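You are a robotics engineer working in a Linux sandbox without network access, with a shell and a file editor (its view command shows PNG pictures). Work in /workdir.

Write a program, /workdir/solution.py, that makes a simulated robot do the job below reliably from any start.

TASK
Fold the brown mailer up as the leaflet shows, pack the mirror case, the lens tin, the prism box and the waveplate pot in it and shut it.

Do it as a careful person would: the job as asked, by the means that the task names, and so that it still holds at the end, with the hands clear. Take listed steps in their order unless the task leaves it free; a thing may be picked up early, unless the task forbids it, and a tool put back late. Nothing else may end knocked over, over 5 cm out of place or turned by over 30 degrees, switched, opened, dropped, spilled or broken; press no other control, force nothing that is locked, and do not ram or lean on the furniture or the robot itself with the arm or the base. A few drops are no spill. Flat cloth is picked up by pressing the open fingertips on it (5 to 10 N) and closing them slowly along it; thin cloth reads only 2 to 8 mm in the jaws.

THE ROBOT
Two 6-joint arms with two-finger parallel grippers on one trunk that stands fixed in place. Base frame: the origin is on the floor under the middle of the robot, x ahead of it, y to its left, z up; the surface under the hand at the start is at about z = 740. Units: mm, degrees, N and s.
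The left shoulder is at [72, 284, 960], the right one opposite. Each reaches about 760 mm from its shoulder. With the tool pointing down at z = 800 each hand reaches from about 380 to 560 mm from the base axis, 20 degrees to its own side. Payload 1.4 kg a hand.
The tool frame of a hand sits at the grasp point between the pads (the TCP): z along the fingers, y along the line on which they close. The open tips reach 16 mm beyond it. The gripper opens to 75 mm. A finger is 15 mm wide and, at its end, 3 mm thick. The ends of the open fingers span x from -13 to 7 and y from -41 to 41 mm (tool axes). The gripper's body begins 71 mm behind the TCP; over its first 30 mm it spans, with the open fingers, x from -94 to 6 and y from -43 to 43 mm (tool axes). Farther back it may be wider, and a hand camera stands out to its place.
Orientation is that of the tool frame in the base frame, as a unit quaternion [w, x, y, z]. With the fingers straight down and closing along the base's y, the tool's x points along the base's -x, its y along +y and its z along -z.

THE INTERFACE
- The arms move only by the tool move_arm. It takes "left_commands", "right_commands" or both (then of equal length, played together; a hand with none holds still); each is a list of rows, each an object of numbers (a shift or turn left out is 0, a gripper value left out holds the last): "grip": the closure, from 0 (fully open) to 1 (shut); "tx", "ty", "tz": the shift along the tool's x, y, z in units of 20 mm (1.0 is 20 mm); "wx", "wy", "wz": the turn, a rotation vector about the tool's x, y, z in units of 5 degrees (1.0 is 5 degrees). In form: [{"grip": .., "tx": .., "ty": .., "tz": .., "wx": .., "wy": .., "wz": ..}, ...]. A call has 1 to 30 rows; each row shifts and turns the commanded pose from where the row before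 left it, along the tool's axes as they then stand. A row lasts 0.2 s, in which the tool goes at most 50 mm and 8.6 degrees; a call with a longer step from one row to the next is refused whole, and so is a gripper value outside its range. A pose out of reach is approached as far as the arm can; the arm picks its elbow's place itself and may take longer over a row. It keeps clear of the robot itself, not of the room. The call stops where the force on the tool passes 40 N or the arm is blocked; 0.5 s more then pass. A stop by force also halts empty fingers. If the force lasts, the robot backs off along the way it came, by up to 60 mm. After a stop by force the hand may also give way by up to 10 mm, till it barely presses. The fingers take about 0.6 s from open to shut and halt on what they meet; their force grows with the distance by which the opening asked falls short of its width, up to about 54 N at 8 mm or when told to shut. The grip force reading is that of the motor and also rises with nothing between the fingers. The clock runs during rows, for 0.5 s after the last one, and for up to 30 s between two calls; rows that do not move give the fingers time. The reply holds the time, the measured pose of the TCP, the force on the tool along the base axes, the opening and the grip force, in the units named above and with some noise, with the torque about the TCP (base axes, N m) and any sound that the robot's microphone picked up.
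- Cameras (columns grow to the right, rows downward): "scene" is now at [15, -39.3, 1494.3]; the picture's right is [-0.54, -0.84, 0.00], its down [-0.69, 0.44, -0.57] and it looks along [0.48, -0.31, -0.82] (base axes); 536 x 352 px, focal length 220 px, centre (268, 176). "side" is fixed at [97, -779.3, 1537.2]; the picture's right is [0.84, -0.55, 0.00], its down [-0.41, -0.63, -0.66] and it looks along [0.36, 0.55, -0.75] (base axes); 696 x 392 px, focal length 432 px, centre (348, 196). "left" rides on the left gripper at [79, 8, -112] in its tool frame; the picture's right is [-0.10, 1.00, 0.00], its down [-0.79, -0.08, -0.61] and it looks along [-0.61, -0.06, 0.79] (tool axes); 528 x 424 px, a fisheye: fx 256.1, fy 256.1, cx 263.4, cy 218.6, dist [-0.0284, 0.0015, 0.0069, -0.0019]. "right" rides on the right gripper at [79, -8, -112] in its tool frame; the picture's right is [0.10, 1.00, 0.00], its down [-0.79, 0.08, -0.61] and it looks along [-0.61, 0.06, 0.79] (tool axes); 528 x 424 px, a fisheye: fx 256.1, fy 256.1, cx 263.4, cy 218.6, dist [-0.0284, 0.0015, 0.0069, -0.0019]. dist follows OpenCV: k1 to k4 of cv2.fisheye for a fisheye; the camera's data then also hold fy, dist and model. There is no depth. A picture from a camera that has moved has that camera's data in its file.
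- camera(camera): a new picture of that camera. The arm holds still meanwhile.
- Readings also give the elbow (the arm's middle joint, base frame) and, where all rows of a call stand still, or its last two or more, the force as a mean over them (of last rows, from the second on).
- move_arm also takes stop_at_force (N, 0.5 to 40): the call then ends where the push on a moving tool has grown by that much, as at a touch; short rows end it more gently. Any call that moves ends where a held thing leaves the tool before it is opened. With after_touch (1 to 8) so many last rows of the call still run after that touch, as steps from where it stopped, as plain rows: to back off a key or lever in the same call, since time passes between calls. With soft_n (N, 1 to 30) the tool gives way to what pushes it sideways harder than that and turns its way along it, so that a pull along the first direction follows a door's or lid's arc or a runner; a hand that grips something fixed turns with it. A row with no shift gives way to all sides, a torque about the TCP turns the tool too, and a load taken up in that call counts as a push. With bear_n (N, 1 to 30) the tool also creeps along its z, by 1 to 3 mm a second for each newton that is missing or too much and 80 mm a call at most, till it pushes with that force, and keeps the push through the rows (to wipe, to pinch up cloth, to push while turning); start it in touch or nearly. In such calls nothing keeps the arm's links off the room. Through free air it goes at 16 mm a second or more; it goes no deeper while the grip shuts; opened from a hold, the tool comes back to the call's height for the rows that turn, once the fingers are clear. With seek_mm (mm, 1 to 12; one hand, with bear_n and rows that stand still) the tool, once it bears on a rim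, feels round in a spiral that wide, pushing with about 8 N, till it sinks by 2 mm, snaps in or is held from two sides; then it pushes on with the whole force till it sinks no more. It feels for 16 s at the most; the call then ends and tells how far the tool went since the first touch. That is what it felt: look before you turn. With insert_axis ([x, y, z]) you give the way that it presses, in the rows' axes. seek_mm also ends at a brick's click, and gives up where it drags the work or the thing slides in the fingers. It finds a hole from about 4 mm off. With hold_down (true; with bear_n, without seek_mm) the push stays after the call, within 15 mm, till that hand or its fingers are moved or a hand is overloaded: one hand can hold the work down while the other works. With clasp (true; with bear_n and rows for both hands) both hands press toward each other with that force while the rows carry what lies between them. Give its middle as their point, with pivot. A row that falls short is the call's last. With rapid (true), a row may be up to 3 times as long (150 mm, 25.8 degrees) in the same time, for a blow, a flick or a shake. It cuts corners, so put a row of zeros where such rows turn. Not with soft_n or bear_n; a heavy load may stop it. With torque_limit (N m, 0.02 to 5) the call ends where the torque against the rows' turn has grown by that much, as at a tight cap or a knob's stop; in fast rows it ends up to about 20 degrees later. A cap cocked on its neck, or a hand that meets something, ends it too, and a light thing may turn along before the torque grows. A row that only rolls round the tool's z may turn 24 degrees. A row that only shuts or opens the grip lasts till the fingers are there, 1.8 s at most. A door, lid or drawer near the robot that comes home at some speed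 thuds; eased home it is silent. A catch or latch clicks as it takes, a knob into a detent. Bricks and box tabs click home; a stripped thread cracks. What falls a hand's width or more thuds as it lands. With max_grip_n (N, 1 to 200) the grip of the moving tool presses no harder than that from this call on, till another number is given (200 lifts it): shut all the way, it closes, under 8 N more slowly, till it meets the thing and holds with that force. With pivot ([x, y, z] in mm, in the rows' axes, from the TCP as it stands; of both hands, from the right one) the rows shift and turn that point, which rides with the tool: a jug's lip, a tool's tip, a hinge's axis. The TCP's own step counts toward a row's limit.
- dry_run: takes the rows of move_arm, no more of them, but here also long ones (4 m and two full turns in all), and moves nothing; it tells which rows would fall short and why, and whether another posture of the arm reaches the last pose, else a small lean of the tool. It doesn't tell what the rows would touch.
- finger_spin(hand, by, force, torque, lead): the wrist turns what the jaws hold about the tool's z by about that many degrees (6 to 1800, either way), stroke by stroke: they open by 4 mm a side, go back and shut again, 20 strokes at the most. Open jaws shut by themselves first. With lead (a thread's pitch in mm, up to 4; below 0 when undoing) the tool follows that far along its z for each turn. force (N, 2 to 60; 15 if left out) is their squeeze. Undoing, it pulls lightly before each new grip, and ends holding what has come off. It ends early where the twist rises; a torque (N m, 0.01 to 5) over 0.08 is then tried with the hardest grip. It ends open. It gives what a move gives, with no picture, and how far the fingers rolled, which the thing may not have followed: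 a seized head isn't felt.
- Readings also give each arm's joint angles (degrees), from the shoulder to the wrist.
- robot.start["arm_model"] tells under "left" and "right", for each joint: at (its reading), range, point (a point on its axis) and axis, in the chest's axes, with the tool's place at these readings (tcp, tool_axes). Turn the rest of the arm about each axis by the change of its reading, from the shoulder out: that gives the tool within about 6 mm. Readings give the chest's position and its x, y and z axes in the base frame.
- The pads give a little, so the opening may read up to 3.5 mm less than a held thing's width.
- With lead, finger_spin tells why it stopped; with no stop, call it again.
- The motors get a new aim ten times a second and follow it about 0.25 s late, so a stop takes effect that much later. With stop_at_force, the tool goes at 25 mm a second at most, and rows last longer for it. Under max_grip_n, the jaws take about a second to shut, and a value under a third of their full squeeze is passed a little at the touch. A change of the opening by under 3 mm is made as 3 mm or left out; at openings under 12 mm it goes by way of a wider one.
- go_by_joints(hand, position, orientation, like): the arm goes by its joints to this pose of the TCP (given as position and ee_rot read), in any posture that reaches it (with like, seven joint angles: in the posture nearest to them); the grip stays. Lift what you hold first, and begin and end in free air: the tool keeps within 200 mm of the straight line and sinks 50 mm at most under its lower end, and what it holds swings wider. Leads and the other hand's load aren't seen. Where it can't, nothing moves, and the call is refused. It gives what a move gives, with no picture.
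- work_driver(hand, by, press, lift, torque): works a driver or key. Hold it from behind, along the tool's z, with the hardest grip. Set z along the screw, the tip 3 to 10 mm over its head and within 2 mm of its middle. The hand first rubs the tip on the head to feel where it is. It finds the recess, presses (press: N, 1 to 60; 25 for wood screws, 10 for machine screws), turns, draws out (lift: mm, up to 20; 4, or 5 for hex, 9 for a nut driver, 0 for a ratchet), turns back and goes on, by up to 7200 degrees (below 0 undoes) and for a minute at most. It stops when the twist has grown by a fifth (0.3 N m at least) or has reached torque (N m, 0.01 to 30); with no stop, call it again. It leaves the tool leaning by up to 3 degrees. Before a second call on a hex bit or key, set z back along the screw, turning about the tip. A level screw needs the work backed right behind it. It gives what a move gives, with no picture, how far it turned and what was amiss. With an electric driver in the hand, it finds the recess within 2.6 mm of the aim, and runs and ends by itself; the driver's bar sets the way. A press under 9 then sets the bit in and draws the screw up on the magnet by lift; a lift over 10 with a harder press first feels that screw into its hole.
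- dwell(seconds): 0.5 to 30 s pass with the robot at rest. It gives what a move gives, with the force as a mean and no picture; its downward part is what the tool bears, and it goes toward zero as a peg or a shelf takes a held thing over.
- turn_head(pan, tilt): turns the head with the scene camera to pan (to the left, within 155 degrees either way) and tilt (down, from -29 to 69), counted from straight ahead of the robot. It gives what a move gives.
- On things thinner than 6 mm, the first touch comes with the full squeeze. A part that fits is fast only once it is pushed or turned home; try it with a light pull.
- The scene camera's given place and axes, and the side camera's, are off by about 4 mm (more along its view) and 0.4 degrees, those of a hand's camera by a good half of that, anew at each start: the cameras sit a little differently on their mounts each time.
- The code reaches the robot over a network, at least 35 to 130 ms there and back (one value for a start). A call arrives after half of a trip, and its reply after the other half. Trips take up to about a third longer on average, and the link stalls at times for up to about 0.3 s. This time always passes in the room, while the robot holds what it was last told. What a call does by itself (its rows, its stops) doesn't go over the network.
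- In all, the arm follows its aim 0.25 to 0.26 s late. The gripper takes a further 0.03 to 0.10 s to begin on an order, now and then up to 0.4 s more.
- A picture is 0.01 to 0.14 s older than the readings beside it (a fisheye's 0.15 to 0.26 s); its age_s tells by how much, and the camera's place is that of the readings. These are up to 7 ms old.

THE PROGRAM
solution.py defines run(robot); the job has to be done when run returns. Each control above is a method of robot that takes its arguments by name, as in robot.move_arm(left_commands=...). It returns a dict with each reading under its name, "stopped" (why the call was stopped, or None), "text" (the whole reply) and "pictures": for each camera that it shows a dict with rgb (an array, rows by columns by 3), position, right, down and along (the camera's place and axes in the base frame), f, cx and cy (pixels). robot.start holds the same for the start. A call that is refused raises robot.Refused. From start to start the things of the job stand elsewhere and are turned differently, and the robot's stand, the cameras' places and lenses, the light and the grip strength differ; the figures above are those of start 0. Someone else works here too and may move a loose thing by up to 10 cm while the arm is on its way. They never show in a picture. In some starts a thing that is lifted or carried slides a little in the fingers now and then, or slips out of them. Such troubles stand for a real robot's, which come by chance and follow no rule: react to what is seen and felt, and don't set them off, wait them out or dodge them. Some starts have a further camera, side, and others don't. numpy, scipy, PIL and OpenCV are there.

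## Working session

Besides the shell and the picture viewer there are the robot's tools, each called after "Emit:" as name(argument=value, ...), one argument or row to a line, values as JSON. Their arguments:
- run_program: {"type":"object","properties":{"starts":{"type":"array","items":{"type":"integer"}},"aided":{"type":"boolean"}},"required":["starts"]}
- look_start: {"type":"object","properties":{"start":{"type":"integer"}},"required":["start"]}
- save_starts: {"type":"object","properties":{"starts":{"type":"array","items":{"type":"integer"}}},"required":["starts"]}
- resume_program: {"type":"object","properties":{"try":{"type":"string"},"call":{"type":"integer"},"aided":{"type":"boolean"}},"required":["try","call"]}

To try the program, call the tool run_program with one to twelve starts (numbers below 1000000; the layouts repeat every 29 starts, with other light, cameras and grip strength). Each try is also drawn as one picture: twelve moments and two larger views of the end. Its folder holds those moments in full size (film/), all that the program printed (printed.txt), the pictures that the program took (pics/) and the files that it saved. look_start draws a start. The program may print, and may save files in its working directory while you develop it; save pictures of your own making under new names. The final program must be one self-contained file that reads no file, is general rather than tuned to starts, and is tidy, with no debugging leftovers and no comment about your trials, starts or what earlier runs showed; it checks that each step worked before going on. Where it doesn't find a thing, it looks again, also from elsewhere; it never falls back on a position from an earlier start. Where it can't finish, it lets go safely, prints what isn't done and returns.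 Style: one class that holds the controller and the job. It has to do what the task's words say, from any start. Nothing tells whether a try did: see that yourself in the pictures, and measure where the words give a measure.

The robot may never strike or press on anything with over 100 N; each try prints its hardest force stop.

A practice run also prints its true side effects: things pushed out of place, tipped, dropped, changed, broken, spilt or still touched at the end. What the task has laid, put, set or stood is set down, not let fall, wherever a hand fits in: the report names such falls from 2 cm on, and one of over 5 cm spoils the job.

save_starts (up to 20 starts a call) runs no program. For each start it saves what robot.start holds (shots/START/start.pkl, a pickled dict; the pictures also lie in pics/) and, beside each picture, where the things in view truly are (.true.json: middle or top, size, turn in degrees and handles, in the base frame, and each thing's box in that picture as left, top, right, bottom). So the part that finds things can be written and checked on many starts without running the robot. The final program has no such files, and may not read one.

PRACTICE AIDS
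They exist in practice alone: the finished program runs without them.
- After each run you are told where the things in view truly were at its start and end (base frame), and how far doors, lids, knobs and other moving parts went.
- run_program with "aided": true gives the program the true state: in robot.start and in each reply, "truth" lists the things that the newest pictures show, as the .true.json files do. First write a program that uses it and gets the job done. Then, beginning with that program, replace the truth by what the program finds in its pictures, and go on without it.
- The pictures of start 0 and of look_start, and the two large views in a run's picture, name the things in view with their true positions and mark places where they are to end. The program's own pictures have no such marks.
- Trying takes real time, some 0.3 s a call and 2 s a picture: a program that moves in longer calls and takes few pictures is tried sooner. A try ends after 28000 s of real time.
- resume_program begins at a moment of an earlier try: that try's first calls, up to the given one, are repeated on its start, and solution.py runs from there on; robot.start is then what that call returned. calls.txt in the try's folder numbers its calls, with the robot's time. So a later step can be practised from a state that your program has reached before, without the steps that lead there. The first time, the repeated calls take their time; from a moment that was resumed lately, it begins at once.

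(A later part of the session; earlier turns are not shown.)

```bash
cd /workdir && cat src/b_arm.py
```

```text
class MailerPacker:
    """Drives the two arms and does the job. A step that cannot be done raises a RuntimeError."""

    def __init__(self, robot):
        self.robot = robot
        self.now = robot.start
        self.arms = {hand: self.new_arm(hand) for hand in HANDS}
        self.mailer = flat(420, 0, 0)   # the mailer frame in the base frame
        self.angles = {}          # how far the mailer's creases are folded
        self.eye_error = np.zeros(6)   # how the scene camera sits off its given pose
        self.pan = None           # where the head has been turned to
        self.side = 1             # -1 while waypoints are mirrored, for the mailer's other side
        self.views = []           # where the hand cameras stood over the flat blank
        self.lies = []            # the places [x, y, yaw] at which the flat blank has lain
        self.things = {}          # the places [x, y, yaw] of the things that are not packed yet
        self.parked = {}          # where things have been set aside
        self.tabs = dict.fromkeys(HANDS, 0)    # how many tabs of each side have clicked home
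        self.packed = []
        self.table = None         # the bare part of the table's map
        self.clutter = []         # spots that look like card but are not the mailer
        self.first = 'right'      # the hand at the blank's front while it lies sideways
        self.holder = None        # the hand that holds the mailer by its front wall
        self.grip = 0.            # the X at which that hand has the wall
        self.carrying = None      # the hand that carries a thing, the thing, where it lay and the hand's pitch
        for hand in HANDS:
            self.resync(hand)

    # ------------------------------------------------------------------ arms

    def new_arm(self, hand):
        model = self.now['arm_model'][hand]
        chest = pose(self.now['chest position'], np.array(self.now['chest axes']).T)
        axes = unit(np.array(model['axis'])[JOINTS] @ chest[:3, :3].T)
        cross = np.cross(np.eye(3), axes[:, None])
        tool = pose(model['tcp'], Rotation.from_matrix(np.array(model['tool_axes']).T).as_matrix())
        return SimpleNamespace(zero=np.array(model['at'])[JOINTS], limits=np.array(model['range'])[JOINTS],
                               points=apply(chest, np.array(model['point'])[JOINTS]), axes=axes,
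                               cross=cross, tool=chest @ tool, errors=ERROR_MEAN.copy(), width=75.)

    def chain(self, hand, joints):
        """The tool's pose as the robot reads it at these joints, and the joints' points and axes."""
        arm = self.arms[hand]
        angles = np.radians(joints - arm.zero)[:, None, None]
        turns = np.eye(3) + np.sin(angles) * arm.cross + (1 - np.cos(angles)) * (arm.cross @ arm.cross)
        axes, place, points, directions = np.eye(3), np.zeros(3), np.zeros((6, 3)), np.zeros((6, 3))
        for i in range(6):
            points[i], directions[i] = axes @ arm.points[i] + place, axes @ arm.axes[i]
            axes = axes @ turns[i]
            place = points[i] - axes @ arm.points[i]
        return pose(place, axes) @ arm.tool, points, directions

    def true_chain(self, hand, joints, errors=None):
        """The same for the true tool, which the errors of the readings put elsewhere."""
        arm = self.arms[hand]
        errors = arm.errors if errors is None else errors
        tool, points, directions = self.chain(hand, joints + errors[:6])
        lever = apply(tool, (-30, 0, -150)) - points[2:4]
        weight = .015 * (lever[:, 1] * directions[2:4, 0] - lever[:, 0] * directions[2:4, 1])
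        sag = np.r_[0, 0, -errors[8:10] * weight, 0, 0]
        tool, points, directions = self.chain(hand, joints + errors[:6] + sag)
        tilt = turn(*errors[6:8])
        foot = pose(arm.points[0] - tilt @ arm.points[0] + errors[16:], tilt)
        return foot @ tool, apply(foot, points), directions @ tilt.T

    def safe_range(self, hand):
        """The lowest and highest readings of the joints that keep off their stops, which misread joints meet early."""
        arm = self.arms[hand]
        low, high = arm.limits.T + np.maximum(7 - np.outer((1, -1), arm.errors[:6]), 1.5) * ((1,), (-1,))
        low[2] = 30
        return low, high

    def solve(self, hand, target, joints, chain=None):
        """The joints nearest to a pose of the tool, and by how much the fingertips miss it."""
        low, high = self.arms[hand].limits.T if chain else self.safe_range(hand)
        chain = chain or self.true_chain
        for _ in range(30):
            tool, points, directions = chain(hand, joints)
            tip = apply(tool, (0, 0, TIP))
            miss = np.r_[apply(target, (0, 0, TIP)) - tip, turn_of(target[:3, :3] @ tool[:3, :3].T) / 2]
            slopes = np.r_[np.radians(np.cross(directions, tip - points).T), directions.T / 2]
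            free = np.ones(6)
            for _ in range(2):
                usable = slopes * free
                step = np.linalg.solve(usable.T @ usable + .002 * np.eye(6), usable.T @ miss)
                free *= ~((joints <= low) & (step < 0) | (joints >= high) & (step > 0))
            if np.abs(step).max() < .01:
                break
            joints = np.clip(joints + step * min(1, 15 / np.abs(step).max()), low, high)
        return joints, np.linalg.norm(miss)

    def posture(self, hand, target):
        """Solves for a pose of the tool from the arm's usual posture, wherever the arm is now."""
        away = apply(target, (-44, 0, -190))[:2] - self.arms[hand].points[0][:2]
        bearing = np.degrees(np.arctan2(away[1], away[0]))
        pitch = np.degrees(np.arctan2(target[:2, 2] @ unit(away), -target[2, 2]))
        rest = turn(z=-bearing) @ turn(*pitch * polar(bearing + 90)) @ target[:3, :3]
        roll = np.clip(np.degrees(np.arctan2(rest[1, 0], -rest[0, 0])), -115, 115)
        return self.solve(hand, target, np.array([SIDE[hand] * bearing, 25, 95, 55, 90, SIDE[hand] * roll]))

    def read_tool(self, hand):
        w, x, y, z = self.now[hand + '_ee_rot']
        return pose(self.now[hand + '_position'], Rotation.from_quat([x, y, z, w]).as_matrix())

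    def read_joints(self, hand):
        joints = np.array(self.now[hand + '_joint angles'])[JOINTS]
        return self.solve(hand, self.read_tool(hand), joints, self.chain)[0]

    def tool(self, hand):
        """The true pose of the tool in the base frame."""
        joints = self.read_joints(hand)
        strain = self.solve(hand, self.arms[hand].command, joints, self.chain)[0] - joints
        return self.true_chain(hand, joints - FLEX * strain)[0]

    def aimed(self, hand):
        """The pose of the tool at its last waypoint, in the base frame."""
        return self.true_chain(hand, self.arms[hand].joints)[0]

    def tip(self, hand):
        """The point between the fingertips in the mailer frame."""
        return apply(inverse(self.work()) @ self.tool(hand), (0, 0, TIP))

    def miss(self, hand):
        """How far the fingertips are from their last waypoint, in the mailer frame."""
        return self.tip(hand) - apply(inverse(self.work()) @ self.aimed(hand), (0, 0, TIP))

    def work(self):
        """The mailer frame, mirrored to the side that is being worked on."""
        return self.mailer @ np.diag([self.side, 1., 1., 1.])

    def resync(self, hand):
        """Takes where the arm has got to as its command, as the robot does after a stop."""
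        arm = self.arms[hand]
        arm.command, arm.joints = self.read_tool(hand), self.read_joints(hand)
        arm.force, arm.slack = np.zeros(3), np.zeros(6)

    def call(self, name, **arguments):
        try:
            reply = getattr(self.robot, name)(**arguments)
        except self.robot.Refused as refusal:
            raise RuntimeError(f'{name} was refused: {refusal}') from refusal
        if 'left_position' in reply:
            self.now = reply
        sounds = ' '.join(re.findall(r'heard: (.*)', reply['text']))
        self.tabs['right' if self.side > 0 else 'left'] += sounds.count('click')
        return reply

    def in_base(self, point, frame=None):
        """A waypoint of a frame, by default the mailer's, in the base frame."""
        frame = self.work() if frame is None else frame
        mirror = np.diag([1., np.sign(np.linalg.det(frame)), 1., 1.])
        return SimpleNamespace(pose=frame @ point.pose @ mirror, force=frame[:3, :3] @ point.force, width=point.width)

    def move(self, paths, frame=None, mm=35., degrees=6., still=0):
        """Takes hands through their waypoints together, in straight lines, by so many mm and degrees a row at most.

        Waypoints are in the mailer frame unless another is given.
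        """
        count = max(map(len, paths.values()))
        routes = {}
        for hand, path in paths.items():
            arm = self.arms[hand]
            routes[hand] = route = [SimpleNamespace(pose=self.aimed(hand), force=arm.force, width=arm.width)]
            for point in path + path[-1:] * (count - len(path)):
                route.append(self.in_base(point, frame))
                route[-1].width = route[-2].width if point.width is None else point.width
        steps = {hand: [(self.arms[hand].joints,)] for hand in paths}
        for leg in range(count):
            legs = {hand: route[leg:leg + 2] for hand, route in routes.items()}
            size = max(max(np.linalg.norm(b.pose[:3, 3] - a.pose[:3, 3]) / mm, np.linalg.norm(b.force - a.force) / 3,
                           np.linalg.norm(turn_of(inverse(a.pose) @ b.pose)) / degrees) for a, b in legs.values())
            for hand, (a, b) in legs.items():
                for share in np.linspace(0, 1, int(size - 1e-3) + 2)[1:]:
                    step = blend(a, b, share)
                    joints, miss = self.solve(hand, step.pose, steps[hand][-1][0])
                    if miss > 6:
                        raise RuntimeError(f'the {hand} hand cannot reach {step.pose[:3, 3].round()}')
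                    steps[hand].append((joints, step.force, step.width))
        self.send({hand: [self.command(hand, *step) for step in route[1:] + route[-1:] * still]
                   for hand, route in steps.items()})
        for hand in set(HANDS) - set(paths):
            if self.arms[hand].force[2] < -12 and np.linalg.norm(self.miss(hand)) > 28:
                raise RuntimeError(f'the {hand} hand has lost its hold')

    def spheres(self, hand, joints):
        """Spheres [x, y, z, radius] that together hold an arm at these joints."""
        tool, points, directions = self.true_chain(hand, joints)
        half = self.arms[hand].width / 2
        housing = points[4] + 64 * directions[4] * np.sign(directions[4] @ (points[4] - points[5]))
        palm, camera, bracket, *fingers = apply(tool, [
            (-44, 0, -95), (84, 0, -116), (0, 0, -120),
            (-30, -half - 10, -60), (-30, half + 10, -60), (0, -half, 8), (0, half, 8)])
        links = [(points[1], 42, points[2], 42), (points[2], 42, points[3], 42), (points[3], 42, housing, 40),
                 (points[4], 40, points[5], 42), (points[5], 42, palm, 52), (camera, 22, bracket, 12),
                 (fingers[0], 36, fingers[2], 10), (fingers[1], 36, fingers[3], 10)]
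        return np.concatenate([np.linspace((*a, first), (*b, second), 7) for a, first, b, second in links])

    def trunk_gap(self, hand, joints):
        """How far a hand's camera and palm keep from the trunk, as the robot itself reckons it."""
        points = apply(self.chain(hand, joints)[0], [(81, 0, -116), (-44, 0, -46)])
        return min((np.linalg.norm(points - np.clip(points, *box), axis=1) - (31, 89)).min() for box in TRUNK)

    def clearance(self, hand, postures, obstacle):
        """How far an arm keeps from the mailer, the things, the trunk and some spheres, in each of these postures."""
        spheres = np.array([self.spheres(hand, joints) for joints in postures])
        points = spheres[..., :3]
        apart = (np.linalg.norm(points[:, :, None] - obstacle[:, :3], axis=-1) - obstacle[:, 3]).min(-1)
        card = panel_distances(self.angles, apply(inverse(self.mailer), points))
        gaps = (np.min([apart, card, points[..., 2] - TABLE - HEIGHT], 0) - spheres[..., 3]).min(1)
        return np.minimum(gaps, [self.trunk_gap(hand, joints) + 15 for joints in postures])

    def swing(self, goals, frame=None, still=0):
        """Takes hands by their joints to a waypoint each, and lifts the arms on the way as far as they need it.

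        Jaws that are to shut do so at the start, and jaws that are to open do so at the end.
        """
        routes, widths = {}, {}
        for hand, goal in goals.items():
            arm, goal = self.arms[hand], self.in_base(goal, frame)
            start, (end, miss) = arm.joints, self.posture(hand, goal.pose)
            if miss > 6:
                raise RuntimeError(f'the {hand} hand cannot reach {goal.pose[:3, 3].round()}')
            widths[hand] = arm.width if goal.width is None else goal.width
            arm.width = min(arm.width, widths[hand])
            other = self.spheres(OTHER[hand], self.arms[OTHER[hand]].joints)
            wanted, risk = np.clip(self.clearance(hand, [start, end], other).min() - 3, 4, 25), np.inf
            for lifts in sorted(product(range(0, 37, 12), repeat=2), key=sum):
                corners = [start, *(np.array([start, end]) - np.outer(lifts, np.eye(6)[1])), end]
                route = np.concatenate([np.linspace(a, b, int(np.ceil(np.abs(b - a).max() / 5)) + 1)[1:]
                                        for a, b in zip(corners, corners[1:])] + [[end]])
                gaps = self.clearance(hand, route, other)
                if gaps.min() >= wanted or np.exp(-gaps / 5).sum() < risk:
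                    routes[hand], risk = route, np.exp(-gaps / 5).sum()
                if gaps.min() >= wanted:
                    break
            self.remark(risk > .5, f'swing {hand} risk {risk:.1f} ends {self.clearance(hand, [start, end], other).round()}')
        rows = max(map(len, routes.values())) + still
        self.send({hand: [self.command(hand, joints, np.zeros(3), self.arms[hand].width) for joints in route[:-1]]
                   + [self.command(hand, route[-1], np.zeros(3), widths[hand]) for _ in range(rows - len(route) + 1)]
                   for hand, route in routes.items()})

    def command(self, hand, joints, force, width):
        """The pose to ask for, so that the soft arm reaches these joints and pushes with this force."""
        arm = self.arms[hand]
        before = arm.command
        tool, points, directions = self.chain(hand, joints)
        torques = (np.cross(apply(tool, (0, 0, TIP)) - points, force) * directions).sum(1)
        arm.slack = np.clip(arm.slack + (joints - arm.joints) / .05, -1, 1)
        asked = joints + arm.slack * PLAY + np.degrees(torques / STIFFNESS)
        arm.command = self.chain(hand, np.clip(asked, *(arm.limits + (.3, -.3)).T))[0]
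        arm.joints, arm.force, arm.width = joints, force, width
        return before, arm.command, width

    def send(self, commands):
        """Plays commands in as many rows and calls as they take.

        Card that springs out of the jaws stops a call as if something were lost, and the rest is sent again.
        """
        commands = {hand: list(route) for hand, route in commands.items()}
        while commands[next(iter(commands))]:
            rows, owners = {hand: [] for hand in commands}, []
            for index, together in enumerate(zip(*commands.values())):
                changes = [inverse(before) @ after for before, after, _ in together]
                parts = int(max(max(np.linalg.norm(change[:3, 3]) / 48, np.linalg.norm(turn_of(change)) / 8.3)
                                for change in changes)) + 1
                if len(owners) + parts > 30:
                    break
                owners += [index] * parts
                for hand, change, (_, _, width) in zip(commands, changes, together):
                    spin = turn_of(change) / parts
                    for part in range(parts):
                        values = np.r_[turn(*-part * spin) @ change[:3, 3] / parts / 20, spin / 5,
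                                       np.clip(1 - width / 75, 0, 1)]
                        rows[hand].append(dict(zip(('tx', 'ty', 'tz', 'wx', 'wy', 'wz', 'grip'), values.tolist())))
            reply = self.call('move_arm', **{hand + '_commands': part for hand, part in rows.items()})
            lost = re.search(r'row (\d+).*left the tool', reply['stopped'] or '')
            if (reply['stopped'] and (self.carrying or not lost)) or any('out of reach' in key for key in reply):
                for hand in HANDS:
                    self.resync(hand)
                raise RuntimeError(reply['stopped'] or 'a pose is out of reach')
            done = owners[min(int(lost[1]), len(owners)) - 1] if lost else owners[-1] + 1
            for hand, route in commands.items():
                del route[:done]
                if lost:
                    route[0] = (self.read_tool(hand), *route[0][1:])
            if lost and len(commands) == 1:
                idle = OTHER[hand]
                self.send({idle: [(self.read_tool(idle), self.arms[idle].command, self.arms[idle].width)]})

    def guide(self, paths, axes, frame=None, **pace):
        """Goes through waypoints one by one, and makes up along these axes for what the soft arms are off at each."""
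        frame = self.work() if frame is None else frame
        offsets = {hand: np.zeros(3) for hand in paths}
        for points in zip(*paths.values()):
            for _ in range(2):
                self.move({hand: [SimpleNamespace(**{**vars(point), 'pose': pose(offsets[hand]) @ point.pose})]
                           for hand, point in zip(paths, points)}, frame, **pace)
                misses = [(apply(point.pose, (0, 0, TIP)) - apply(inverse(frame) @ self.tool(hand), (0, 0, TIP))) * axes
                          for hand, point in zip(paths, points)]
                for hand, miss in zip(paths, misses):
                    offsets[hand] = np.clip(offsets[hand] + .7 * miss, -12, 12)
                if np.abs(misses).max() < 4:
                    break
            self.note('guide %s' % offsets[hand].round(), *paths)

    def reaches(self, hand, waypoint, frame=WORLD):
        """Whether a hand gets to a waypoint with ease, and keeps clear of the robot there."""
        target = frame @ waypoint.pose
        joints, miss = self.posture(hand, target)
        low, high = self.safe_range(hand)
        wrist = apply(target, (-44, 0, -250)) - self.arms[hand].points[0]
        return (miss < .5 and (joints > low + 3).all() and (joints < high - 3).all()
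                and np.hypot(*wrist[:2]) > 190 and self.trunk_gap(hand, joints) > 4)

    def skirt(self, hand, waypoint):
        """Moves a waypoint of the base frame ahead as far as it takes to keep the hand off the trunk."""
        while self.trunk_gap(hand, self.posture(hand, waypoint.pose)[0]) < 8 and waypoint.pose[0, 3] < 380:
            waypoint.pose[0, 3] += 4
        return waypoint

    def facing(self, hand, point):
        """The direction and the distance of a point from an arm's foot."""
        away = (np.asarray(point)[..., :2] - self.arms[hand].points[0][:2]).T
        return np.degrees(np.arctan2(away[1], away[0])).T, np.hypot(*away).T

    def home(self, *hands):
        """Takes hands that are in free air out to their sides, clear of the scene camera's view."""
        self.swing({hand: aim((240, -SIDE[hand] * 470, 970), lean(-SIDE[hand] * 30), width=75)
                    for hand in hands or HANDS}, WORLD)
        self.anchor(*hands or HANDS)

    def anchor(self, *hands):
        """Gives hands in free air their command anew as a pose, since it drifts over many relative steps."""
        for hand in hands:
            arm = self.arms[hand]
            x, y, z, w = Rotation.from_matrix(arm.command[:3, :3]).as_quat().tolist()
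            with suppress(RuntimeError):
                self.call('go_by_joints', hand=hand, position=arm.command[:3, 3].tolist(), orientation=[w, x, y, z],
                          like=self.now[hand + '_joint angles'])

    # ------------------------------------------------------------------ the flat blank

    def look(self, hand):
        """A picture from a hand's camera, with the camera's true pose in the base frame."""
        picture = self.call('camera', camera=hand)['pictures'][hand]
        picture['mount'] = inverse(self.read_tool(hand)) @ camera_pose(picture)
        picture['joints'] = self.read_joints(hand)
        return picture, self.tool(hand) @ picture['mount'] @ shift(self.arms[hand].errors[10:16])

    @staticmethod
    def card_edges(picture, camera, points, normals, reach):
        """Searches across the expected cut edges for the step from brown card to the table."""
        image = cv2.GaussianBlur(picture['rgb'].astype(np.float32), (0, 0), .6)
        pixels = project(picture, camera, points)
        along = unit(project(picture, camera, points + np.cross((0, 0, .5), normals)) - pixels)
        across = along[:, ::-1] * (1, -1)
        across *= np.sign((across * (project(picture, camera, points + normals / 2) - pixels)).sum(1))[:, None]
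        offsets = np.arange(-reach - 6, reach + 6.1, .5)
        line = pixels[:, None] + across[:, None] * offsets[:, None]
        profile = np.mean([cv2.remap(image, (line + side * along[:, None]).astype(np.float32), None,
                                     cv2.INTER_LINEAR) for side in (-1, 0, 1)], 0)
        smooth = gaussian_filter1d(profile, 1.5, axis=1) + 5
        inside, outside = smooth[:, 4:-20], smooth[:, 20:-4]
        warmth = outside[..., 0] / outside[..., 2]
        likely = ((inside[..., 0] / inside[..., 2] > 1.22 * warmth) & (inside[..., 0] > 45)
                  & (outside.mean(-1) > .55 * inside.mean(-1)))
        fall = -gaussian_filter1d(profile, 1.5, axis=1, order=1)[:, 12:-12]
        fall = (fall[..., 0] - .7 * np.median(warmth[likely] if likely.any() else 1) * fall[..., 2]) / inside[..., 0]
        each = np.arange(len(points))
        best = np.clip(np.where(likely, fall, 0).argmax(1), 1, fall.shape[1] - 2)
        before, peak, after = (fall[each, best + i] for i in (-1, 0, 1))
        found = likely[each, best] & (peak > .02) & (peak > before) & (peak > after)
        distance = offsets[12:-12][best] + .25 * (before - after) / np.minimum(before - 2 * peak + after, -1e-9)
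        return found, (pixels + across * distance[:, None])[found], across[found]

    def fit_blank(self, picture, camera, reaches=(25, 18, 10, 6, 4, 3, 3)):
        """Refines a camera's pose in the mailer frame on the flat blank's outline; counts the points that fit."""
        points, normals = outline_points()
        for reach in reaches:
            found, edges, across = self.card_edges(picture, camera, points, normals, reach)
            for _ in range(5):
                misses = [((project(picture, camera @ shift(change), points[found]) - edges) * across).sum(1)
                          for change in np.r_[np.zeros((1, 6)), .01 * np.eye(6)]]
                slopes = (np.array(misses[1:]) - misses[0]) / .01
                weighted = slopes / (1 + (misses[0] / max(.5, reach / 6)) ** 2)
                damping = np.diag([.01] * 3 + [.1] * 3)
                camera = camera @ shift(-np.linalg.solve(weighted @ slopes.T + damping, weighted @ misses[0]))
        return camera, int((np.abs(misses[0]) < .5).sum())

    def fit_arms(self):
        """Finds the arms' errors and the blank's places that explain all views of it. Gives its latest frame."""
        def unpack(values):
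            errors, lies = np.split(values, [2 * len(ERROR_MEAN)])
            return dict(zip(HANDS, errors.reshape(2, -1))), lies.reshape(-1, 3)

        def misses(values):
            errors, lies = unpack(values)
            result = [((lies - self.lies) / (8, 8, .7)).ravel()]
            for hand in HANDS:
                off = self.true_chain(hand, AHEAD, errors[hand])[0] - self.chain(hand, AHEAD)[0]
                result += [(errors[hand] - ERROR_MEAN) / ERROR_SPREAD, off[:3, 3] / 2.5]
            for hand, lie, picture, camera in self.views:
                seen = flat(*lies[lie]) @ camera @ inverse(picture['mount'] @ shift(errors[hand][10:16]))
                change = inverse(seen) @ self.true_chain(hand, picture['joints'], errors[hand])[0]
                result.append(np.r_[change[:3, 3] / .6, turn_of(change) / .12])
            return np.concatenate(result)

        start = np.r_[self.arms['left'].errors, self.arms['right'].errors, np.ravel(self.lies)]
        fit = least_squares(misses, start, loss='soft_l1', f_scale=2.5, max_nfev=25, ftol=1e-4)
        errors, lies = unpack(fit.x)
        for hand in HANDS:
            self.arms[hand].errors = errors[hand]
        return flat(*lies[-1])

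    def view_blank(self, hand):
        """Takes a view of the flat blank with a hand's camera and learns from it."""
        picture, camera = self.look(hand)
        camera, count = self.fit_blank(picture, inverse(self.mailer) @ camera)
        self.remark(count < 90, f'no view {hand}')
        if count >= 90:
            self.views.append((hand, len(self.lies) - 1, picture, camera))
            self.mailer = self.fit_arms()
```

```bash
cd /workdir && cat src/a_head.py
```

```text
"""Folds a roll-end mailer from its flat blank, packs four things in it and shuts it.

Units are mm, degrees and N. The mailer frame has its origin on the table under the middle
of the mailer's floor, +Y toward the lid, +X to the right of that and +Z up.
"""
import re
from contextlib import suppress
from itertools import product
from types import SimpleNamespace

import cv2
import numpy as np
from scipy.ndimage import gaussian_filter1d
from scipy.optimize import least_squares
from scipy.spatial.transform import Rotation

HANDS = ('left', 'right')
SIDE = {'left': -1, 'right': 1}
OTHER = {'left': 'right', 'right': 'left'}
TRIES = 4                 # how often a step is tried
TABLE = 740.0
CARD = 3.0
TIP = 16.0
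WORLD = np.eye(4)
# Boxes round the robot's trunk and the feet of its arms, and the trunk's top edge.
TRUNK = np.array([[(-200, -425, 0), (157, 425, 855)], [(0, 240, 0), (120, 360, 965)], [(0, -360, 0), (120, -240, 965)]])
TRUNK_EDGE = np.array([165, 0, 895])
MAP_LOW, MAP_SIZE, MAP_STEP = np.array([100., -800.]), (800, 1600), 4.     # the map of the table

JOINTS = [0, 1, 3, 4, 5, 6]                                  # the readings that are real joints
PLAY = np.array([.18, .6, .35, .38, .3, .33])                # how far friction leaves each joint behind
STIFFNESS = np.array([72., 72., 72., 9., 9., 9.]) * 1000     # N mm per radian
FLEX = .11                                                   # what the links add to the motors' give
# Errors of an arm's readings: joint zeros, tilt of its foot, sag of two joints, seat of its camera, shift of its foot.
ERROR_MEAN = np.r_[0, -.2, .5, 0, 0, 0, 0, -.3, .1, .62, np.zeros(9)]
ERROR_SPREAD = np.r_[.6, .7, .6, 4.5, 3, 3.5, .5, .5, .08, .1, 2.5, 2.5, 3., .3, .3, .3, 30, 30, 30]
AHEAD = np.array([0., 5, 98, 77, 90, 0])                     # the posture in which the tool's place reads true

# The mailer's panels: the panel each hangs on, a point of the crease, the crease's axis and the corners.
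PANELS = {
    'floor': (None, None, None, [(-108.2, -66.4), (108.2, -66.4), (108.2, 66.4), (-108.2, 66.4)]),
    'front wall': ('floor', (0, -66.4), (-1, 0), [(-104.8, -129), (104.8, -129), (104.8, -66.4), (-104.8, -66.4)]),
    'back wall': ('floor', (0, 66.4), (1, 0), [(-104.8, 66.4), (104.8, 66.4), (104.8, 129), (-104.8, 129)]),
    'lid': ('back wall', (0, 129), (1, 0), [(-96.6, 129), (96.6, 129), (96.6, 258.6), (-96.6, 258.6)]),
    'tuck flap': ('lid', (0, 258.6), (1, 0), [(-92.3, 258.6), (92.3, 258.6), (91.8, 302), (87, 311), (77, 315.6),
                                              (-77, 315.6), (-87, 311), (-91.8, 302)]),
}
SIDE_PANELS = {
    'front ear': ('front wall', [(104.8, -69.5), (104.8, -127.2), (142, -124.8), (167, -111.3), (167, -69.5)]),
    'back ear': ('back wall', [(104.8, 69.5), (104.8, 127.2), (142, 124.8), (167, 111.3), (167, 69.5)]),
    'outer wall': ('floor', [(108.2, -68), (108.2, 68), (171.2, 68), (171.2, -68)]),
    'wall top': ('outer wall', [(171.2, -63.6), (171.2, 63.6), (178, 63.6), (178, -63.6)]),
    'inner wall': ('wall top', [(178, -63.4), (178, 63.4), (238.8, 60.7), (238.8, -60.7)]),
    'wing': ('lid', [(96.6, 131), (96.6, 252.5), (150.7, 233.5), (150.7, 186.7), (134.8, 158.5), (117, 139.3)]),
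}
PANELS.update({f'{hand} {name}': (parent if parent in PANELS else f'{hand} {parent}', (side * corners[0][0], 0),
                                  (0, -side), np.multiply(corners, (side, 1)))
               for hand, side in SIDE.items() for name, (parent, corners) in SIDE_PANELS.items()})
MIDDLE = (0, 60, 0)       # the middle of the flat blank
# The lies [x, y, yaw] at which the mailer is worked on: sideways, by the hand at its front, and with the lid away.
SIDEWAYS = {'right': np.array([395., -40., -12.]), 'left': np.array([395., 40., 192.])}
UPRIGHT = np.array([380., 0., -90.])
# Views of the flat blank for the left hand: x, y, z, heading, lean ahead and lean outward.
FIRST_VIEWS = [(310, 150, 884, 0, 10, 0), (330, 100, 834, -75, 0, 0), (310, 120, 810, -20, -15, 0),
               (400, 120, 840, -30, 0, 25)]
SECOND_VIEWS = [(330, 60, 830, -75, 0, 0), (370, 170, 820, -15, -5, 40), (400, 20, 860, -90, 0, 25),
                (300, 40, 830, 0, -15, 0)]

# The things: length, width, whether round, colour against the table's, and the size of the white label.
THINGS = {
    'mirror case': (52, 52, False, (.3, .55, 1.1), (41, 41)),
    'lens tin': (48, 48, True, (1.05, 1.05, 1.15), (33, 33)),
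    'prism box': (58, 40, False, (1.05, .3, .25), (48, 31)),
    'waveplate pot': (42, 42, True, (1.45, 1.45, 1.45), (28, 28)),
}
HEIGHT = 18.
BROWN = (1.2, .85, .55)   # the card's colour against the table's
SHADE = 9.                # what changes more slowly than over this length is taken for shade
PITCHES = (15, 25, 0, 35, 45, -15, -28, -36)    # how a hand may lean to shift a thing, the best first
# Where each thing is lowered into the mailer (X, Y), to which Y it is then eased, and the hand's pitch.
SLOTS = {
    'mirror case': (29, 27, 37, 35),
    'lens tin': (-31, 29, 39, 35),
    'prism box': (-33, -23, -17, 19),
    'waveplate pot': (31, -24, -22, 19),
}

# Views of the table for the left hand, when a thing is missing: x, y, z and heading.
SEARCH_VIEWS = [(310, 130, 900, 60), (310, 400, 900, -80), (420, 420, 900, 20), (450, 200, 900, 0)]

# Cut edges of the right half of the flat blank, anticlockwise.
OUTLINE = [
    [(11, -129), (104, -129)],
    [(106, -127.2), (142, -124.8), (167, -111.3), (167, -73)],
    [(180, -63.4), (238.8, -60.7), (238.8, -48)],
    [(238.8, -22), (238.8, 22)],
    [(238.8, 48), (238.8, 60.7), (180, 63.4)],
    [(167, 73), (167, 111.3), (142, 124.8), (115, 126.7)],
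    [(117, 139.3), (134.8, 158.5), (150.7, 186.7), (150.7, 233.5), (98, 252)],
    [(92.3, 262), (91.8, 300)],
    [(77, 315.6), (0, 315.6)],
]


def pose(place=(0, 0, 0), axes=np.eye(3)):
    matrix = np.eye(4)
    matrix[:3, :3], matrix[:3, 3] = axes, place
    return matrix


def turn(x=0., y=0., z=0.):
    """The rotation matrix of a rotation vector in degrees."""
    return cv2.Rodrigues(np.radians(np.array([x, y, z], float)))[0]


def turn_of(axes):
    """The rotation vector, in degrees, of a rotation matrix."""
    return np.degrees(Rotation.from_matrix(axes[:3, :3]).as_rotvec())


def shift(values):
    """The pose of three shifts and a rotation vector."""
    return pose(values[:3], turn(*values[3:]))


def flat(x, y, yaw):
    """The frame of something that lies on the table."""
    return pose((x, y, TABLE), turn(z=yaw))


def yaw_of(frame):
    return np.degrees(np.arctan2(frame[1, 0], frame[0, 0]))


def wrap(angle, period=360):
    return (angle + period / 2) % period - period / 2


def inverse(frame):
    return pose(-frame[:3, :3].T @ frame[:3, 3], frame[:3, :3].T)


def apply(frame, points):
    return np.asarray(points, float) @ frame[:3, :3].T + frame[:3, 3]


def unit(vector):
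    vector = np.asarray(vector, float)
    return vector / (np.linalg.norm(vector, axis=-1, keepdims=True) + 1e-12)


def polar(angle):
    return np.array([np.cos(np.radians(angle)), np.sin(np.radians(angle))])


def lean(heading, x=0., y=0.):
    """Tool axes: fingers down, the gripper's body toward the heading, then leant toward x and y."""
    return turn(-y, x) @ turn(z=heading) @ np.diag([-1., 1., -1.])


def aim(point, axes, force=(0, 0, 0), width=None, finger=0.):
    """A waypoint: a fingertip at a point, pushing with a force. finger is the tip's y on the tool."""
    place = np.asarray(point, float) - axes @ (0, finger, TIP)
    return SimpleNamespace(pose=pose(place, axes), force=np.asarray(force, float), width=width)


def blend(first, second, share):
    """The waypoint part of the way from one waypoint to another."""
    a, b = first.pose, second.pose
    axes = a[:3, :3] @ turn(*share * turn_of(inverse(a) @ b))
    tips = apply(a, (0, 0, TIP)) * (1 - share) + apply(b, (0, 0, TIP)) * share
    return aim(tips, axes, first.force * (1 - share) + second.force * share,
               first.width * (1 - share) + second.width * share)


def swept(hinge, axis, angle, radius, behind=0.):
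    """A point on a panel that has turned up about a hinge, or behind it, and the panel's normal there.

    axis is the level direction in which the panel points at an angle of zero.
    """
    (cos, sin), axis, up = polar(angle), np.asarray(axis, float), np.array([0, 0, 1.])
    along, normal = cos * axis + sin * up, cos * up - sin * axis
    return hinge + radius * along - behind * normal, normal, along


def camera_pose(picture):
    axes = np.array([picture['right'], picture['down'], picture['along']]).T
    return pose(picture['position'], Rotation.from_matrix(axes).as_matrix())


def project(picture, camera, points):
    """The pixels of points, which are given in the same frame as the camera's pose."""
    seen = (points - camera[:3, 3]) @ camera[:3, :3]
    if picture.get('model') == 'fisheye':
        radius = np.hypot(seen[..., 0], seen[..., 1]) + 1e-9
        angle = np.arctan2(radius, seen[..., 2])
        bent = angle * np.polyval([*picture['dist'][::-1], 1], angle ** 2)
        scale = np.where(angle < 1.4, bent / radius, 1e3)
    else:
        scale = 1 / np.maximum(seen[..., 2], 1e-3)
    focal = (picture['f'], picture.get('fy', picture['f']))
    return seen[..., :2] * scale[..., None] * focal + (picture['cx'], picture['cy'])


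def top_view(picture, camera, low, size, step, level=TABLE):
    """The picture laid onto a level plane, in square pixels from a low corner on: columns along x, rows along y."""
    x, y = np.meshgrid(*[start + step * np.arange(int(length / step)) for start, length in zip(low, size)])
    pixels = np.clip(project(picture, camera, np.stack([x, y, np.full(x.shape, level)], -1)), -9, 9999)
    image = cv2.remap(picture['rgb'].astype(np.float32), pixels.astype(np.float32), None, cv2.INTER_CUBIC)
    return np.maximum(image, 0) + 4


def cast(camera, points, level=TABLE):
    """Where a camera sees these points against a level plane."""
    eye = camera[:3, 3]
    return eye[:2] + (points[..., :2] - eye[:2]) * (eye[2] - level) / (eye[2] - points[..., 2:])


def fill(image, corners, value=1):
    """Paints the convex hull of corners given in pixels."""
    cv2.fillConvexPoly(image, cv2.convexHull(np.round(np.multiply(corners, 16)).astype(np.int32)), value, shift=4)


def blur(image, sigma):
    return cv2.GaussianBlur(image.astype(np.float32), (0, 0), sigma)


def grow(mask, radius):
    return cv2.distanceTransform((~mask).astype(np.uint8), cv2.DIST_L2, 5) <= radius


def footprint(name, place=(0, 0, 0), margin=0.):
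    """Points round a thing that lies at a place [x, y, yaw]."""
    length, width, is_round = THINGS[name][:3]
    if is_round:
        points = (length / 2 + margin) * polar(np.arange(0, 360, 15)).T
    else:
        points = np.array([(1, 1), (-1, 1), (-1, -1), (1, -1)]) * (length / 2 + margin, width / 2 + margin)
    return points @ turn(z=place[2])[:2, :2].T + place[:2]


def thing_template(name, yaw, drift, step, ground):
    """How a thing looks in a top view at the level of its top, as logarithms. Its foot lies off by drift."""
    colour, label = THINGS[name][3:]
    size = int(80 / step) | 1
    image = np.full((size * 4, size * 4, 3), ground, np.float32)
    top = footprint(name, (0, 0, yaw))
    label = np.array([(1, 1), (-1, 1), (-1, -1), (1, -1)]) * label / 2 @ turn(z=yaw)[:2, :2].T
    for corners, paint in ((np.r_[top, top + drift], np.minimum(colour, 1.15) * .62), (top, colour),
                           (label, [1.45] * 3), (label * .7, [1.15] * 3)):
        fill(image, corners * 4 / step + size * 2 - .5, np.array(paint, float).tolist())
    image = np.log(blur(cv2.resize(image, (size, size), interpolation=cv2.INTER_AREA), 1))
    return image - blur(image, SHADE / step)


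def creases(**values):
    """Values by the names of the panels."""
    return {name.replace('_', ' '): value for name, value in values.items()}


def panel_frames(angles):
    """Where each panel of the flat blank has got to, in the mailer frame, with the creases at these angles."""
    frames = {}
    for name, (parent, crease, axis, _) in PANELS.items():
        frames[name] = frames.get(parent, WORLD)
        if angles.get(name):
            axes, point = turn(*np.multiply(axis, angles[name])), np.array([*crease, CARD / 2])
            frames[name] = frames[parent] @ pose(point - axes @ point, axes)
    return frames


def panel_corners(angles):
    """The corners of both faces of each panel."""
    return [apply(frame, [(x, y, z) for x, y in PANELS[name][3] for z in (0, CARD)])
            for name, frame in panel_frames(angles).items()]


def panel_distances(angles, points):
    """How far points are from the nearest panel."""
    distances = []
    for name, frame in panel_frames(angles).items():
        local, outline = apply(inverse(frame), points), np.array(PANELS[name][3])
        distances.append(np.linalg.norm(local - np.clip(local, (*outline.min(0), 0), (*outline.max(0), CARD)), axis=-1))
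    return np.min(distances, 0)


def outline_points(step=4):
    """Points on the top of the flat blank's cut edges, and the edges' outward normals."""
    points, normals = [], []
    for line in OUTLINE:
        for a, b in zip(np.array(line[:-1], float), np.array(line[1:], float)):
            length, along = np.linalg.norm(b - a), unit(b - a)
            for distance in np.linspace(3, length - 3, int((length - 6) / step) + 1):
                points.append([*(a + distance * along), CARD])
                normals.append([along[1], -along[0], 0])
    return [np.r_[half, np.multiply(half, (-1, 1, 1))] for half in (points, normals)]
```

```bash
cd /workdir && sed -n 1,140p src/c_fold.py
```

```text
    # ------------------------------------------------------------------ holding the mailer

    def assign(self, worker):
        """Mirrors the waypoints for this hand to work on its own side. Gives it and the holding hand."""
        self.side = SIDE[worker]
        return worker, OTHER[worker]

    def hold(self, hand, point, axes, force, **spreads):
        """Pins the mailer to the table with shut fingertips, and looks whether it still lies as it did."""
        for _ in range(3):
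            self.swing({hand: aim((*point[:2], 125), axes, width=0)})
            self.move({hand: [aim(np.add(point, (0, 0, 12)), axes)]})
            self.move({hand: [aim(point, axes), aim(point, axes, (0, 0, -force))]}, mm=5)
            before = self.mailer, self.angles
            if self.locate(place=6, **spreads) and abs(self.miss(hand)[2]) < 10:
                self.mailer, self.angles = before     # measured without the arm's shadow
                return
            self.rise(hand, height=125)
        raise RuntimeError('the mailer cannot be held down')

    def rise(self, *hands, height=110.):
        """Takes the load off the fingertips and lifts them straight up."""
        paths = {}
        for hand in hands:
            tool = self.aimed(hand)
            x, y, z = apply(tool, (0, 0, TIP))
            paths[hand] = [aim((x, y, level), tool[:3, :3]) for level in (z + 3, max(TABLE + height, z + 3))]
        self.move(paths, WORLD)

    def pinching(self, height=35., force=(0, 0, 0), width=0., y=-67.):
        """The waypoint of the hand that holds the mailer by its front wall."""
        return aim((self.grip, y, height), lean(0, -10, -1), force, width)

    def pinch(self, hand, grip):
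        """Takes the front wall between the fingers, at an X."""
        self.release()
        self.assign(OTHER[hand])
        self.grip = grip
        for _ in range(3):
            self.locate(back_wall=5, front_wall=3, lid=2)
            self.swing({hand: self.pinching(102, width=44, y=-72)})
            self.move({hand: [self.pinching(width=44)]})
            self.move({hand: [self.pinching()]}, still=3)
            self.note('pinch', hand)
            self.holder = hand
            if .8 < self.now[hand + '_width'] < 4.5 and abs(self.miss(hand)[2]) < 10:
                return
            self.unpinch()
        raise RuntimeError('the front wall does not come between the fingers')

    def unpinch(self):
        hand, self.holder = self.holder, None
        self.move({hand: [self.pinching()]})
        self.move({hand: [self.pinching(width=30)]}, still=2)
        self.move({hand: [self.pinching(102, width=30)]})

    def release(self):
        hand = self.holder
        if hand:
            self.unpinch()
            self.withdraw(hand)

    def take_hold(self, worker):
        """Pins the mailer by its front wall with the other hand, for this hand to work on its side."""
        holder = OTHER[worker]
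        for _ in range(3):
            if not self.lies_at(UPRIGHT + (5, 0, 0), 22, 7):
                self.carry(holder, UPRIGHT + (10, 0, 0))
            elif self.holder == holder:
                return
            self.pinch(holder, -68)
            self.move({holder: [self.pinching(force=(0, 0, -15))]})
            if self.locate(place=4, back_wall=3, front_wall=2):
                return
        raise RuntimeError('the mailer does not stay where it is held')

    def lies_at(self, goal, mm, degrees):
        return np.hypot(*self.mailer[:2, 3] - goal[:2]) < mm and abs(wrap(goal[2] - yaw_of(self.mailer))) < degrees

    def withdraw(self, hand):
        """Takes a hand that is above the mailer over to its own side."""
        self.swing({hand: aim((SIDE[hand] * self.side * 230, -60, 150), lean(90))})

    def carry(self, hand, goal):
        """Slides the mailer by its front wall to a place [x, y, yaw], and lets go of it."""
        if self.holder != hand:
            self.pinch(hand, -36)
        start = np.r_[self.mailer[:2, 3], yaw_of(self.mailer)]
        change = np.r_[goal[:2] - start[:2], wrap(goal[2] - start[2])]
        mirror = np.diag([self.side, 1., 1., 1.])
        path = [self.in_base(self.pinching(), flat(*start + change * share) @ mirror) for share in np.linspace(0, 1, 9)]
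        self.move({hand: path}, WORLD, mm=20, degrees=4, still=1)
        self.mailer = flat(*goal)
        self.release()

    # ------------------------------------------------------------------ folding

    def lift_front_edge(self, worker, holder):
        """Presses a pad against the blank's front edge and lifts all up to the back wall. Tells whether it held."""
        def holding(pull=0.):
            return aim((-10, 105, 5), lean(0, 0, 25), (0, -pull, -17))

        def lifting(angle, push=0., lift=0., radius=195.4, down=0.):
            point, normal, along = swept((-35, 66.4, 1.5), (0, -1, 0), angle, radius)
            return aim(point, lean(0, 0, angle / 2 - 14), lift * normal - push * along - (0, 0, down), 30, -15)

        self.swing({worker: aim((-35, -150, 70), lean(0, 0, -10), width=30)})
        self.move({worker: [lifting(4, radius=204)]})
        # A first small lift leaves the edge a little off the table, so that the pad sits deeper for the second.
        for angles in ((1, 3, 8), (1, 3, 8, 16, 24, 33)):
            self.move({worker: [lifting(0, radius=201), lifting(0, radius=201, down=4), lifting(0, 4, down=6),
                                lifting(0, 8, down=5)], holder: [holding()] * 3 + [holding(4)]}, mm=4, still=1)
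            self.note('edge', worker)
            for angle in angles:
                self.move({worker: [lifting(angle, 8, min(1.8, .3 + angle / 8))]}, mm=3 + angle / 4)
                if self.miss(worker)[1] > 20:
                    self.note('slipped', worker)
                    self.move({worker: [lifting(angle + 8)], holder: [holding()]})
                    return False
            self.note('lift', worker)
            self.move({worker: [lifting(.7 * angle, 6, 1), lifting(.4 * angle, 4, .5), lifting(.27 * angle, 2),
                                lifting(.27 * angle, radius=203)], holder: [holding(3), holding()]}, mm=12)
        self.move({worker: [lifting(9, radius=220)]})
        return True

    @staticmethod
    def front_wall(angle, radius, slant, push):
        point, normal, _ = swept((35, -66.4, 1.5), (0, -1, 0), angle, radius, 4)
        return aim(point, lean(0, 0, slant), push * normal, 0)

    def loosen_walls(self, worker):
        """Creases the back and front walls a little, so that fingertips fit under both ends of the blank."""
        if self.angles.get('front wall', 0) > 14:
            return
        worker, holder = self.assign(worker)
        self.hold(holder, (-10, 105, 5), lean(0, 0, 25), 17)
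        if not any(self.lift_front_edge(worker, holder) for _ in range(4)):
            raise RuntimeError('the front edge slips off the fingertip')
        self.move({worker: [aim((35, y, z), lean(0, 0, -52), width=0)
```

```bash
cd /workdir && cat mk.sh res.sh tmp/ed.py dev/upto2.py dev/fault.py dev/devx.py dev/full.py; cat tmp/near.py; cat tmp/lib.py
```

```text
#!/bin/bash
cd /workdir; cat src/[a-y]_*.py dev/devx.py "$@" > solution.py; python3 -m py_compile solution.py; date
#!/bin/bash
# ./res.sh RUN STATE [UNTIL] : builds a solution.py that goes on after a kept state
cd /workdir; R=$(ls -d runs/$1*); U=None; [ -n "$3" ] && U="'$3'"
echo "def job(robot): dev(robot,'$R/$2').go('$2',$U)" > dev/res.py; ./mk.sh dev/res.py; echo $R; grep "== state $2 " $R/notes.txt
import re
def sub(p,a,b,n=1):
    p='/workdir/'+p; t=open(p).read()
    if a not in t: print('!!! MISS',p,repr(a[:90])); return
    open(p,'w').write(t.replace(a,b) if n==0 else t.replace(a,b,n))
def between(p,a,b,new):
    p='/workdir/'+p; t=open(p).read()
    if a not in t or (b and b not in t[t.index(a):]): print('!!! MISS',p,repr(a[:60]),repr(b)); return
    i=t.index(a); j=t.index(b,i) if b else len(t); open(p,'w').write(t[:i]+new+t[j:])
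def job(robot):
    d=dev(robot)
    for k in range(3):
        st=d.steps()[k]
        for n in range(2 if k!=1 else 1):
            if d.attempt(*st): break
            d.say(f'RETRY {st[0]} #{d.calls}')
        else: raise RuntimeError('could not '+st[0])
        d.keep(k)
import random
SIZES={3:26,4:11,5:9,6:19,7:15,8:6,9:14,10:5,11:11,12:19,13:14,14:10,15:12,16:20,17:20,18:20,19:20,20:27}
class Faulty(Dev):
    countdown=None; chance=.45; only=None
    def call(s,name,**kw):
        r=super().call(name,**kw)
        if s.countdown is not None and name=='move_arm':
            s.countdown-=1
            if s.countdown<=0:
                s.countdown=None; f=sys._getframe(1); where=[]
                while f and f.f_code.co_name!='attempt':
                    if f.f_code.co_name not in('send','move','<genexpr>'): where.append(f'{f.f_code.co_name}:{f.f_lineno}')
                    f=f.f_back
                if s.rng.random()<.6:
                    s.send({h:[(s.arms[h].command,s.read_tool(h),s.arms[h].width)]*2 for h in HANDS})
                    for h in HANDS:
                        c=s.log[-2]['now']; now=s.now; s.now=c; s.resync(h); s.now=now
                    where.append('(stop)')
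                raise RuntimeError('INJECTED '+' '.join(where))
        return r
    def attempt(s,purpose,action,check,*a):
        k=[st[0] for st in s.steps()].index(purpose)
        if k not in s.seen and k in SIZES and (s.only is None or k in s.only) and s.rng.random()<s.chance: s.countdown=s.rng.randint(1,SIZES[k])
        s.seen.add(k)
        def act(*a):
            try: action(*a)
            finally: s.countdown=None
        return super().attempt(purpose,act,check,*a)
import sys
def job(robot):
    global D
    D=s=Faulty(robot); s.seen=set(); s.rng=random.Random(int(robot.start['pictures']['scene']['rgb'].sum())); s.go()

import pickle, os
np.set_printoptions(precision=1, suppress=True, linewidth=200)
SHORT={'front wall':'FW','back wall':'BW','lid':'LID','tuck flap':'TK','left front ear':'LFE','right front ear':'RFE','left back ear':'LBE','right back ear':'RBE','left outer wall':'LO','left wall top':'LT','left inner wall':'LI','right outer wall':'RO','right wall top':'RT','right inner wall':'RI','left lid wing':'LW','right lid wing':'RW'}
def tidy(o): return re.sub(r'\[ +','[',re.sub(r' +',' ',o.replace('. ',' ').replace('.]',']').replace('-0 ','0 ').replace('-0]','0]')))
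class Dev(MailerPacker):
    side=1; gauge=np.eye(4)
    def __init__(s, robot, state=None):
        s.log=[]; s.calls=0; s.T={}; s.shown={}; s.lines=[]
        if state:
            s.pan=0; s.holder=None; s.grip=-68; s.first='right'; s.__dict__.update(pickle.load(open(f'/workdir/{state}.pkl','rb'))); s.robot=robot; s.now=robot.start if 'left_position' in robot.start else s.now
        else: super().__init__(robot)
        for a in s.arms.values(): a.errors=np.r_[a.errors,0,0,0][:19]
        s.lines=[]; s.take(robot.start)
    def say(s,o): s.lines.append(tidy(o))
    def remark(s,c,o):
        if c: s.say('  ! '+o)
    def take(s,r):
        s.T.update({t['name']:t for t in r.get('truth',[])})
    def call(s,name,**kw):
        r=super().call(name,**kw); s.calls+=1; s.take(r)
        for l in r['text'].split('\n'):
            if not l.startswith(('left_','right_','chest','head','clock','taken')) and 'allow a turn' not in l and 'stops so far' not in l and 'hardest press' not in l and l.strip(): s.say(f'   >> {s.calls} {l[:200]}')
        s.log.append(dict(name=name,call=s.calls,reply=r,now={k:v for k,v in s.now.items() if k not in('pictures','truth')},errors={h:a.errors.copy() for h,a in s.arms.items()},mailer=s.mailer.copy(),T=dict(s.T),angles=dict(s.angles),eye=s.eye_error.copy(),things=dict(s.things),clutter=s.clutter))
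        return r
    def keep(s,name):
        s.say(f'== state {name} {s.steps()[name][0]} call {s.calls}')
        pickle.dump({k:v for k,v in s.__dict__.items() if k not in ('robot','log')},open(f'{name}.pkl','wb'))
    def go(s,after=None,until=None):
        for k in range(0 if after is None else int(after)+1,len(s.steps()) if until is None else int(until)+1):
            st=s.steps()[k]
            for n in range(TRIES):
                if s.attempt(*st): break
                s.say(f'RETRY {st[0]} #{s.calls}')
            else: raise RuntimeError('could not '+st[0])
            s.keep(k)
    def save(s): pickle.dump(s.log,open('log.pkl','wb')); open('notes.txt','w').write('\n'.join(s.lines)+'\n')
    def pic(s,c='scene'):
        try: return s.look(c) if c in HANDS else s.call('camera',camera=c)
        except RuntimeError: return None
    def true_lie(s):
        m=s.T['brown mailer']; return [m['centre'][0],m['centre'][1],m['yaw']]
    def sync(s): s.mailer=flat(*s.true_lie())
    def ang(s): return {v:s.T['brown mailer '+k]['now'] for k,v in SHORT.items() if 'brown mailer '+k in s.T}
    def note(s,tag,*hands,frame=None,thing=None):
        o=f'{tag} #{s.calls}'; frame=s.work() if frame is None else frame
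        if 'brown mailer' in s.T:
            m=s.T['brown mailer']; D=inverse(s.mailer)@s.gauge@flat(*s.true_lie()); o+=f' d={D[0,3]:.0f},{D[1,3]:.0f},{yaw_of(D):.0f}'+(f' tilt {m["tilt"]}' if m.get('tilt') else '')
            for k,v in s.ang().items():
                if abs(v-s.shown.get(k,0))>1.5: o+=f' {k}={v:.0f}'; s.shown[k]=v
        if thing and thing[0] in s.T: t=s.T[thing[0]]; o+=f' true-est {apply(s.gauge,t["centre"])[:2]-thing[1][:2]} z{t["centre"][2]:.0f} yaw {t["yaw"]:.0f} tilt {t["tilt"]}'
        for h in hands:
            want=apply(inverse(frame)@s.true_chain(h,s.arms[h].joints)[0],(0,0,TIP)); tip=apply(inverse(frame)@s.tool(h),(0,0,TIP))
            o+=f' | {h[0]} {tip.round(0)} e{(tip-want).round(0)} F{(np.array(s.now[h+"_contact_force"])@frame[:3,:3]).round(0)} w{s.now[h+"_width"]:.1f}'
        s.say(o)
    def report(s,fits,fit,spreads):
        s.log and s.log[-1].setdefault('fits',[]).append((s.mailer.copy(),dict(s.angles),s.eye_error.copy(),spreads,(fit.state[0],dict(fit.state[1]))))
        A=s.ang(); old=s.mailer; s.mailer=fit.state[0]
        s.note(f'  fit {fit.agrees:.2f}'+(' w'+'/'.join(str(int(f.wrong)) for f in fits) if len(fits)>1 else '')+''.join(f" {v}~{fit.state[1].get(k,0):.0f}"+(f"({A[v]:.0f})" if v in A else '') for k,v in ((k.replace('lid wing','wing'),v) for k,v in SHORT.items()) if k in spreads)); s.mailer=old
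    def calibrate(s,views):
        super().calibrate(views)
        if 'brown mailer' in s.T: s.gauge=s.mailer@inverse(flat(*s.true_lie()))
        s.say(f'cal {[a.errors[:6].round(1) for a in s.arms.values()]} eye {s.eye_error} gauge {np.r_[s.mailer[:2,3]-s.true_lie()[:2],yaw_of(s.gauge)] if "brown mailer" in s.T else ""}')
def run(robot):
    global D
    D=None
    try: job(robot); print('DONE',D.calls)
    except Exception as e:
        import traceback; o=f'ABORT #{D.calls} {e!r} '+' '.join(f'{f.name}:{f.lineno}' for f in traceback.extract_tb(e.__traceback__)[2:]); print(o); D.say(o); D.pic('scene'); D.pic('side'); D.note('end')
    finally:
        if D is not None: D.save()
def dev(robot,state=None):
    global D
    D=Dev(robot,state); return D
def job(robot):
    dev(robot).go()
exec(open('/workdir/tmp/lib.py').read())
import json
s=blank(8) if os.path.exists('/workdir/shots/8/start.pkl') else blank()
print(s.arms['right'].points[0], s.arms['left'].points[0])
for p in [(192,-333,-9),(181,-322,-15)]:
    for h in HANDS: print(p,h,s.grasp(h,'prism box',np.array(p,float),PITCHES))
for name,yaws in (('prism box',range(0,180,30)),('lens tin',[0])):
  print(name)
  for x in (170,185,200,215,230,250,280):
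    print(x,' '.join('%d'%sum(s.grasp('right',name,np.array([x,y,a],float),PITCHES) is not None for a in yaws) for y in range(-560,1,40)))
import glob,pickle,sys,os
exec(''.join(open(f).read() for f in sorted(glob.glob('/workdir/src/[a-y]_*.py')))+open('/workdir/dev/devx.py').read())
def blank(st=24):
    class R: start=pickle.load(open(f'/workdir/shots/{st}/start.pkl','rb'))
    return Dev(R)
def last(k=-1): return sorted(glob.glob('/workdir/runs/*'))[k]
def load(run=None): return pickle.load(open((run or last())+'/log.pkl','rb'))
def bright(im,g=.7): return (255*(im/255.)**g).astype(np.uint8)
def sheet(ims,cols,w=None,name='a'):
    w=w or ims[0].shape[1]; ims=[cv2.resize(i,(w,int(i.shape[0]*w/i.shape[1])),interpolation=cv2.INTER_CUBIC if w>i.shape[1] else cv2.INTER_AREA) for i in ims]
    h=max(i.shape[0] for i in ims); ims=[np.pad(i,((0,h-i.shape[0]),(0,0),(0,0))) for i in ims]
    ims+=[ims[0]*0]*(-len(ims)%cols)
    cv2.imwrite(f'/workdir/tmp/{name}.png',np.vstack([np.hstack(ims[i:i+cols]) for i in range(0,len(ims),cols)])[...,::-1])
def trace(L,a=0,b=9999):
    for e in L:
        if a<=e['call']<=b and 'brown mailer' in e['T']:
            m=e['T']['brown mailer']; print(e['call'],e['name'],m['centre'],m['yaw'],m['tilt'],[np.round(e['now'][h+'_position']).tolist() for h in HANDS],' '.join('%s=%.0f'%(v,e['T']['brown mailer '+k]['now']) for k,v in SHORT.items() if 'brown mailer '+k in e['T'] and v in ('FW','BW','LID','TK','LW','RW')))
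```

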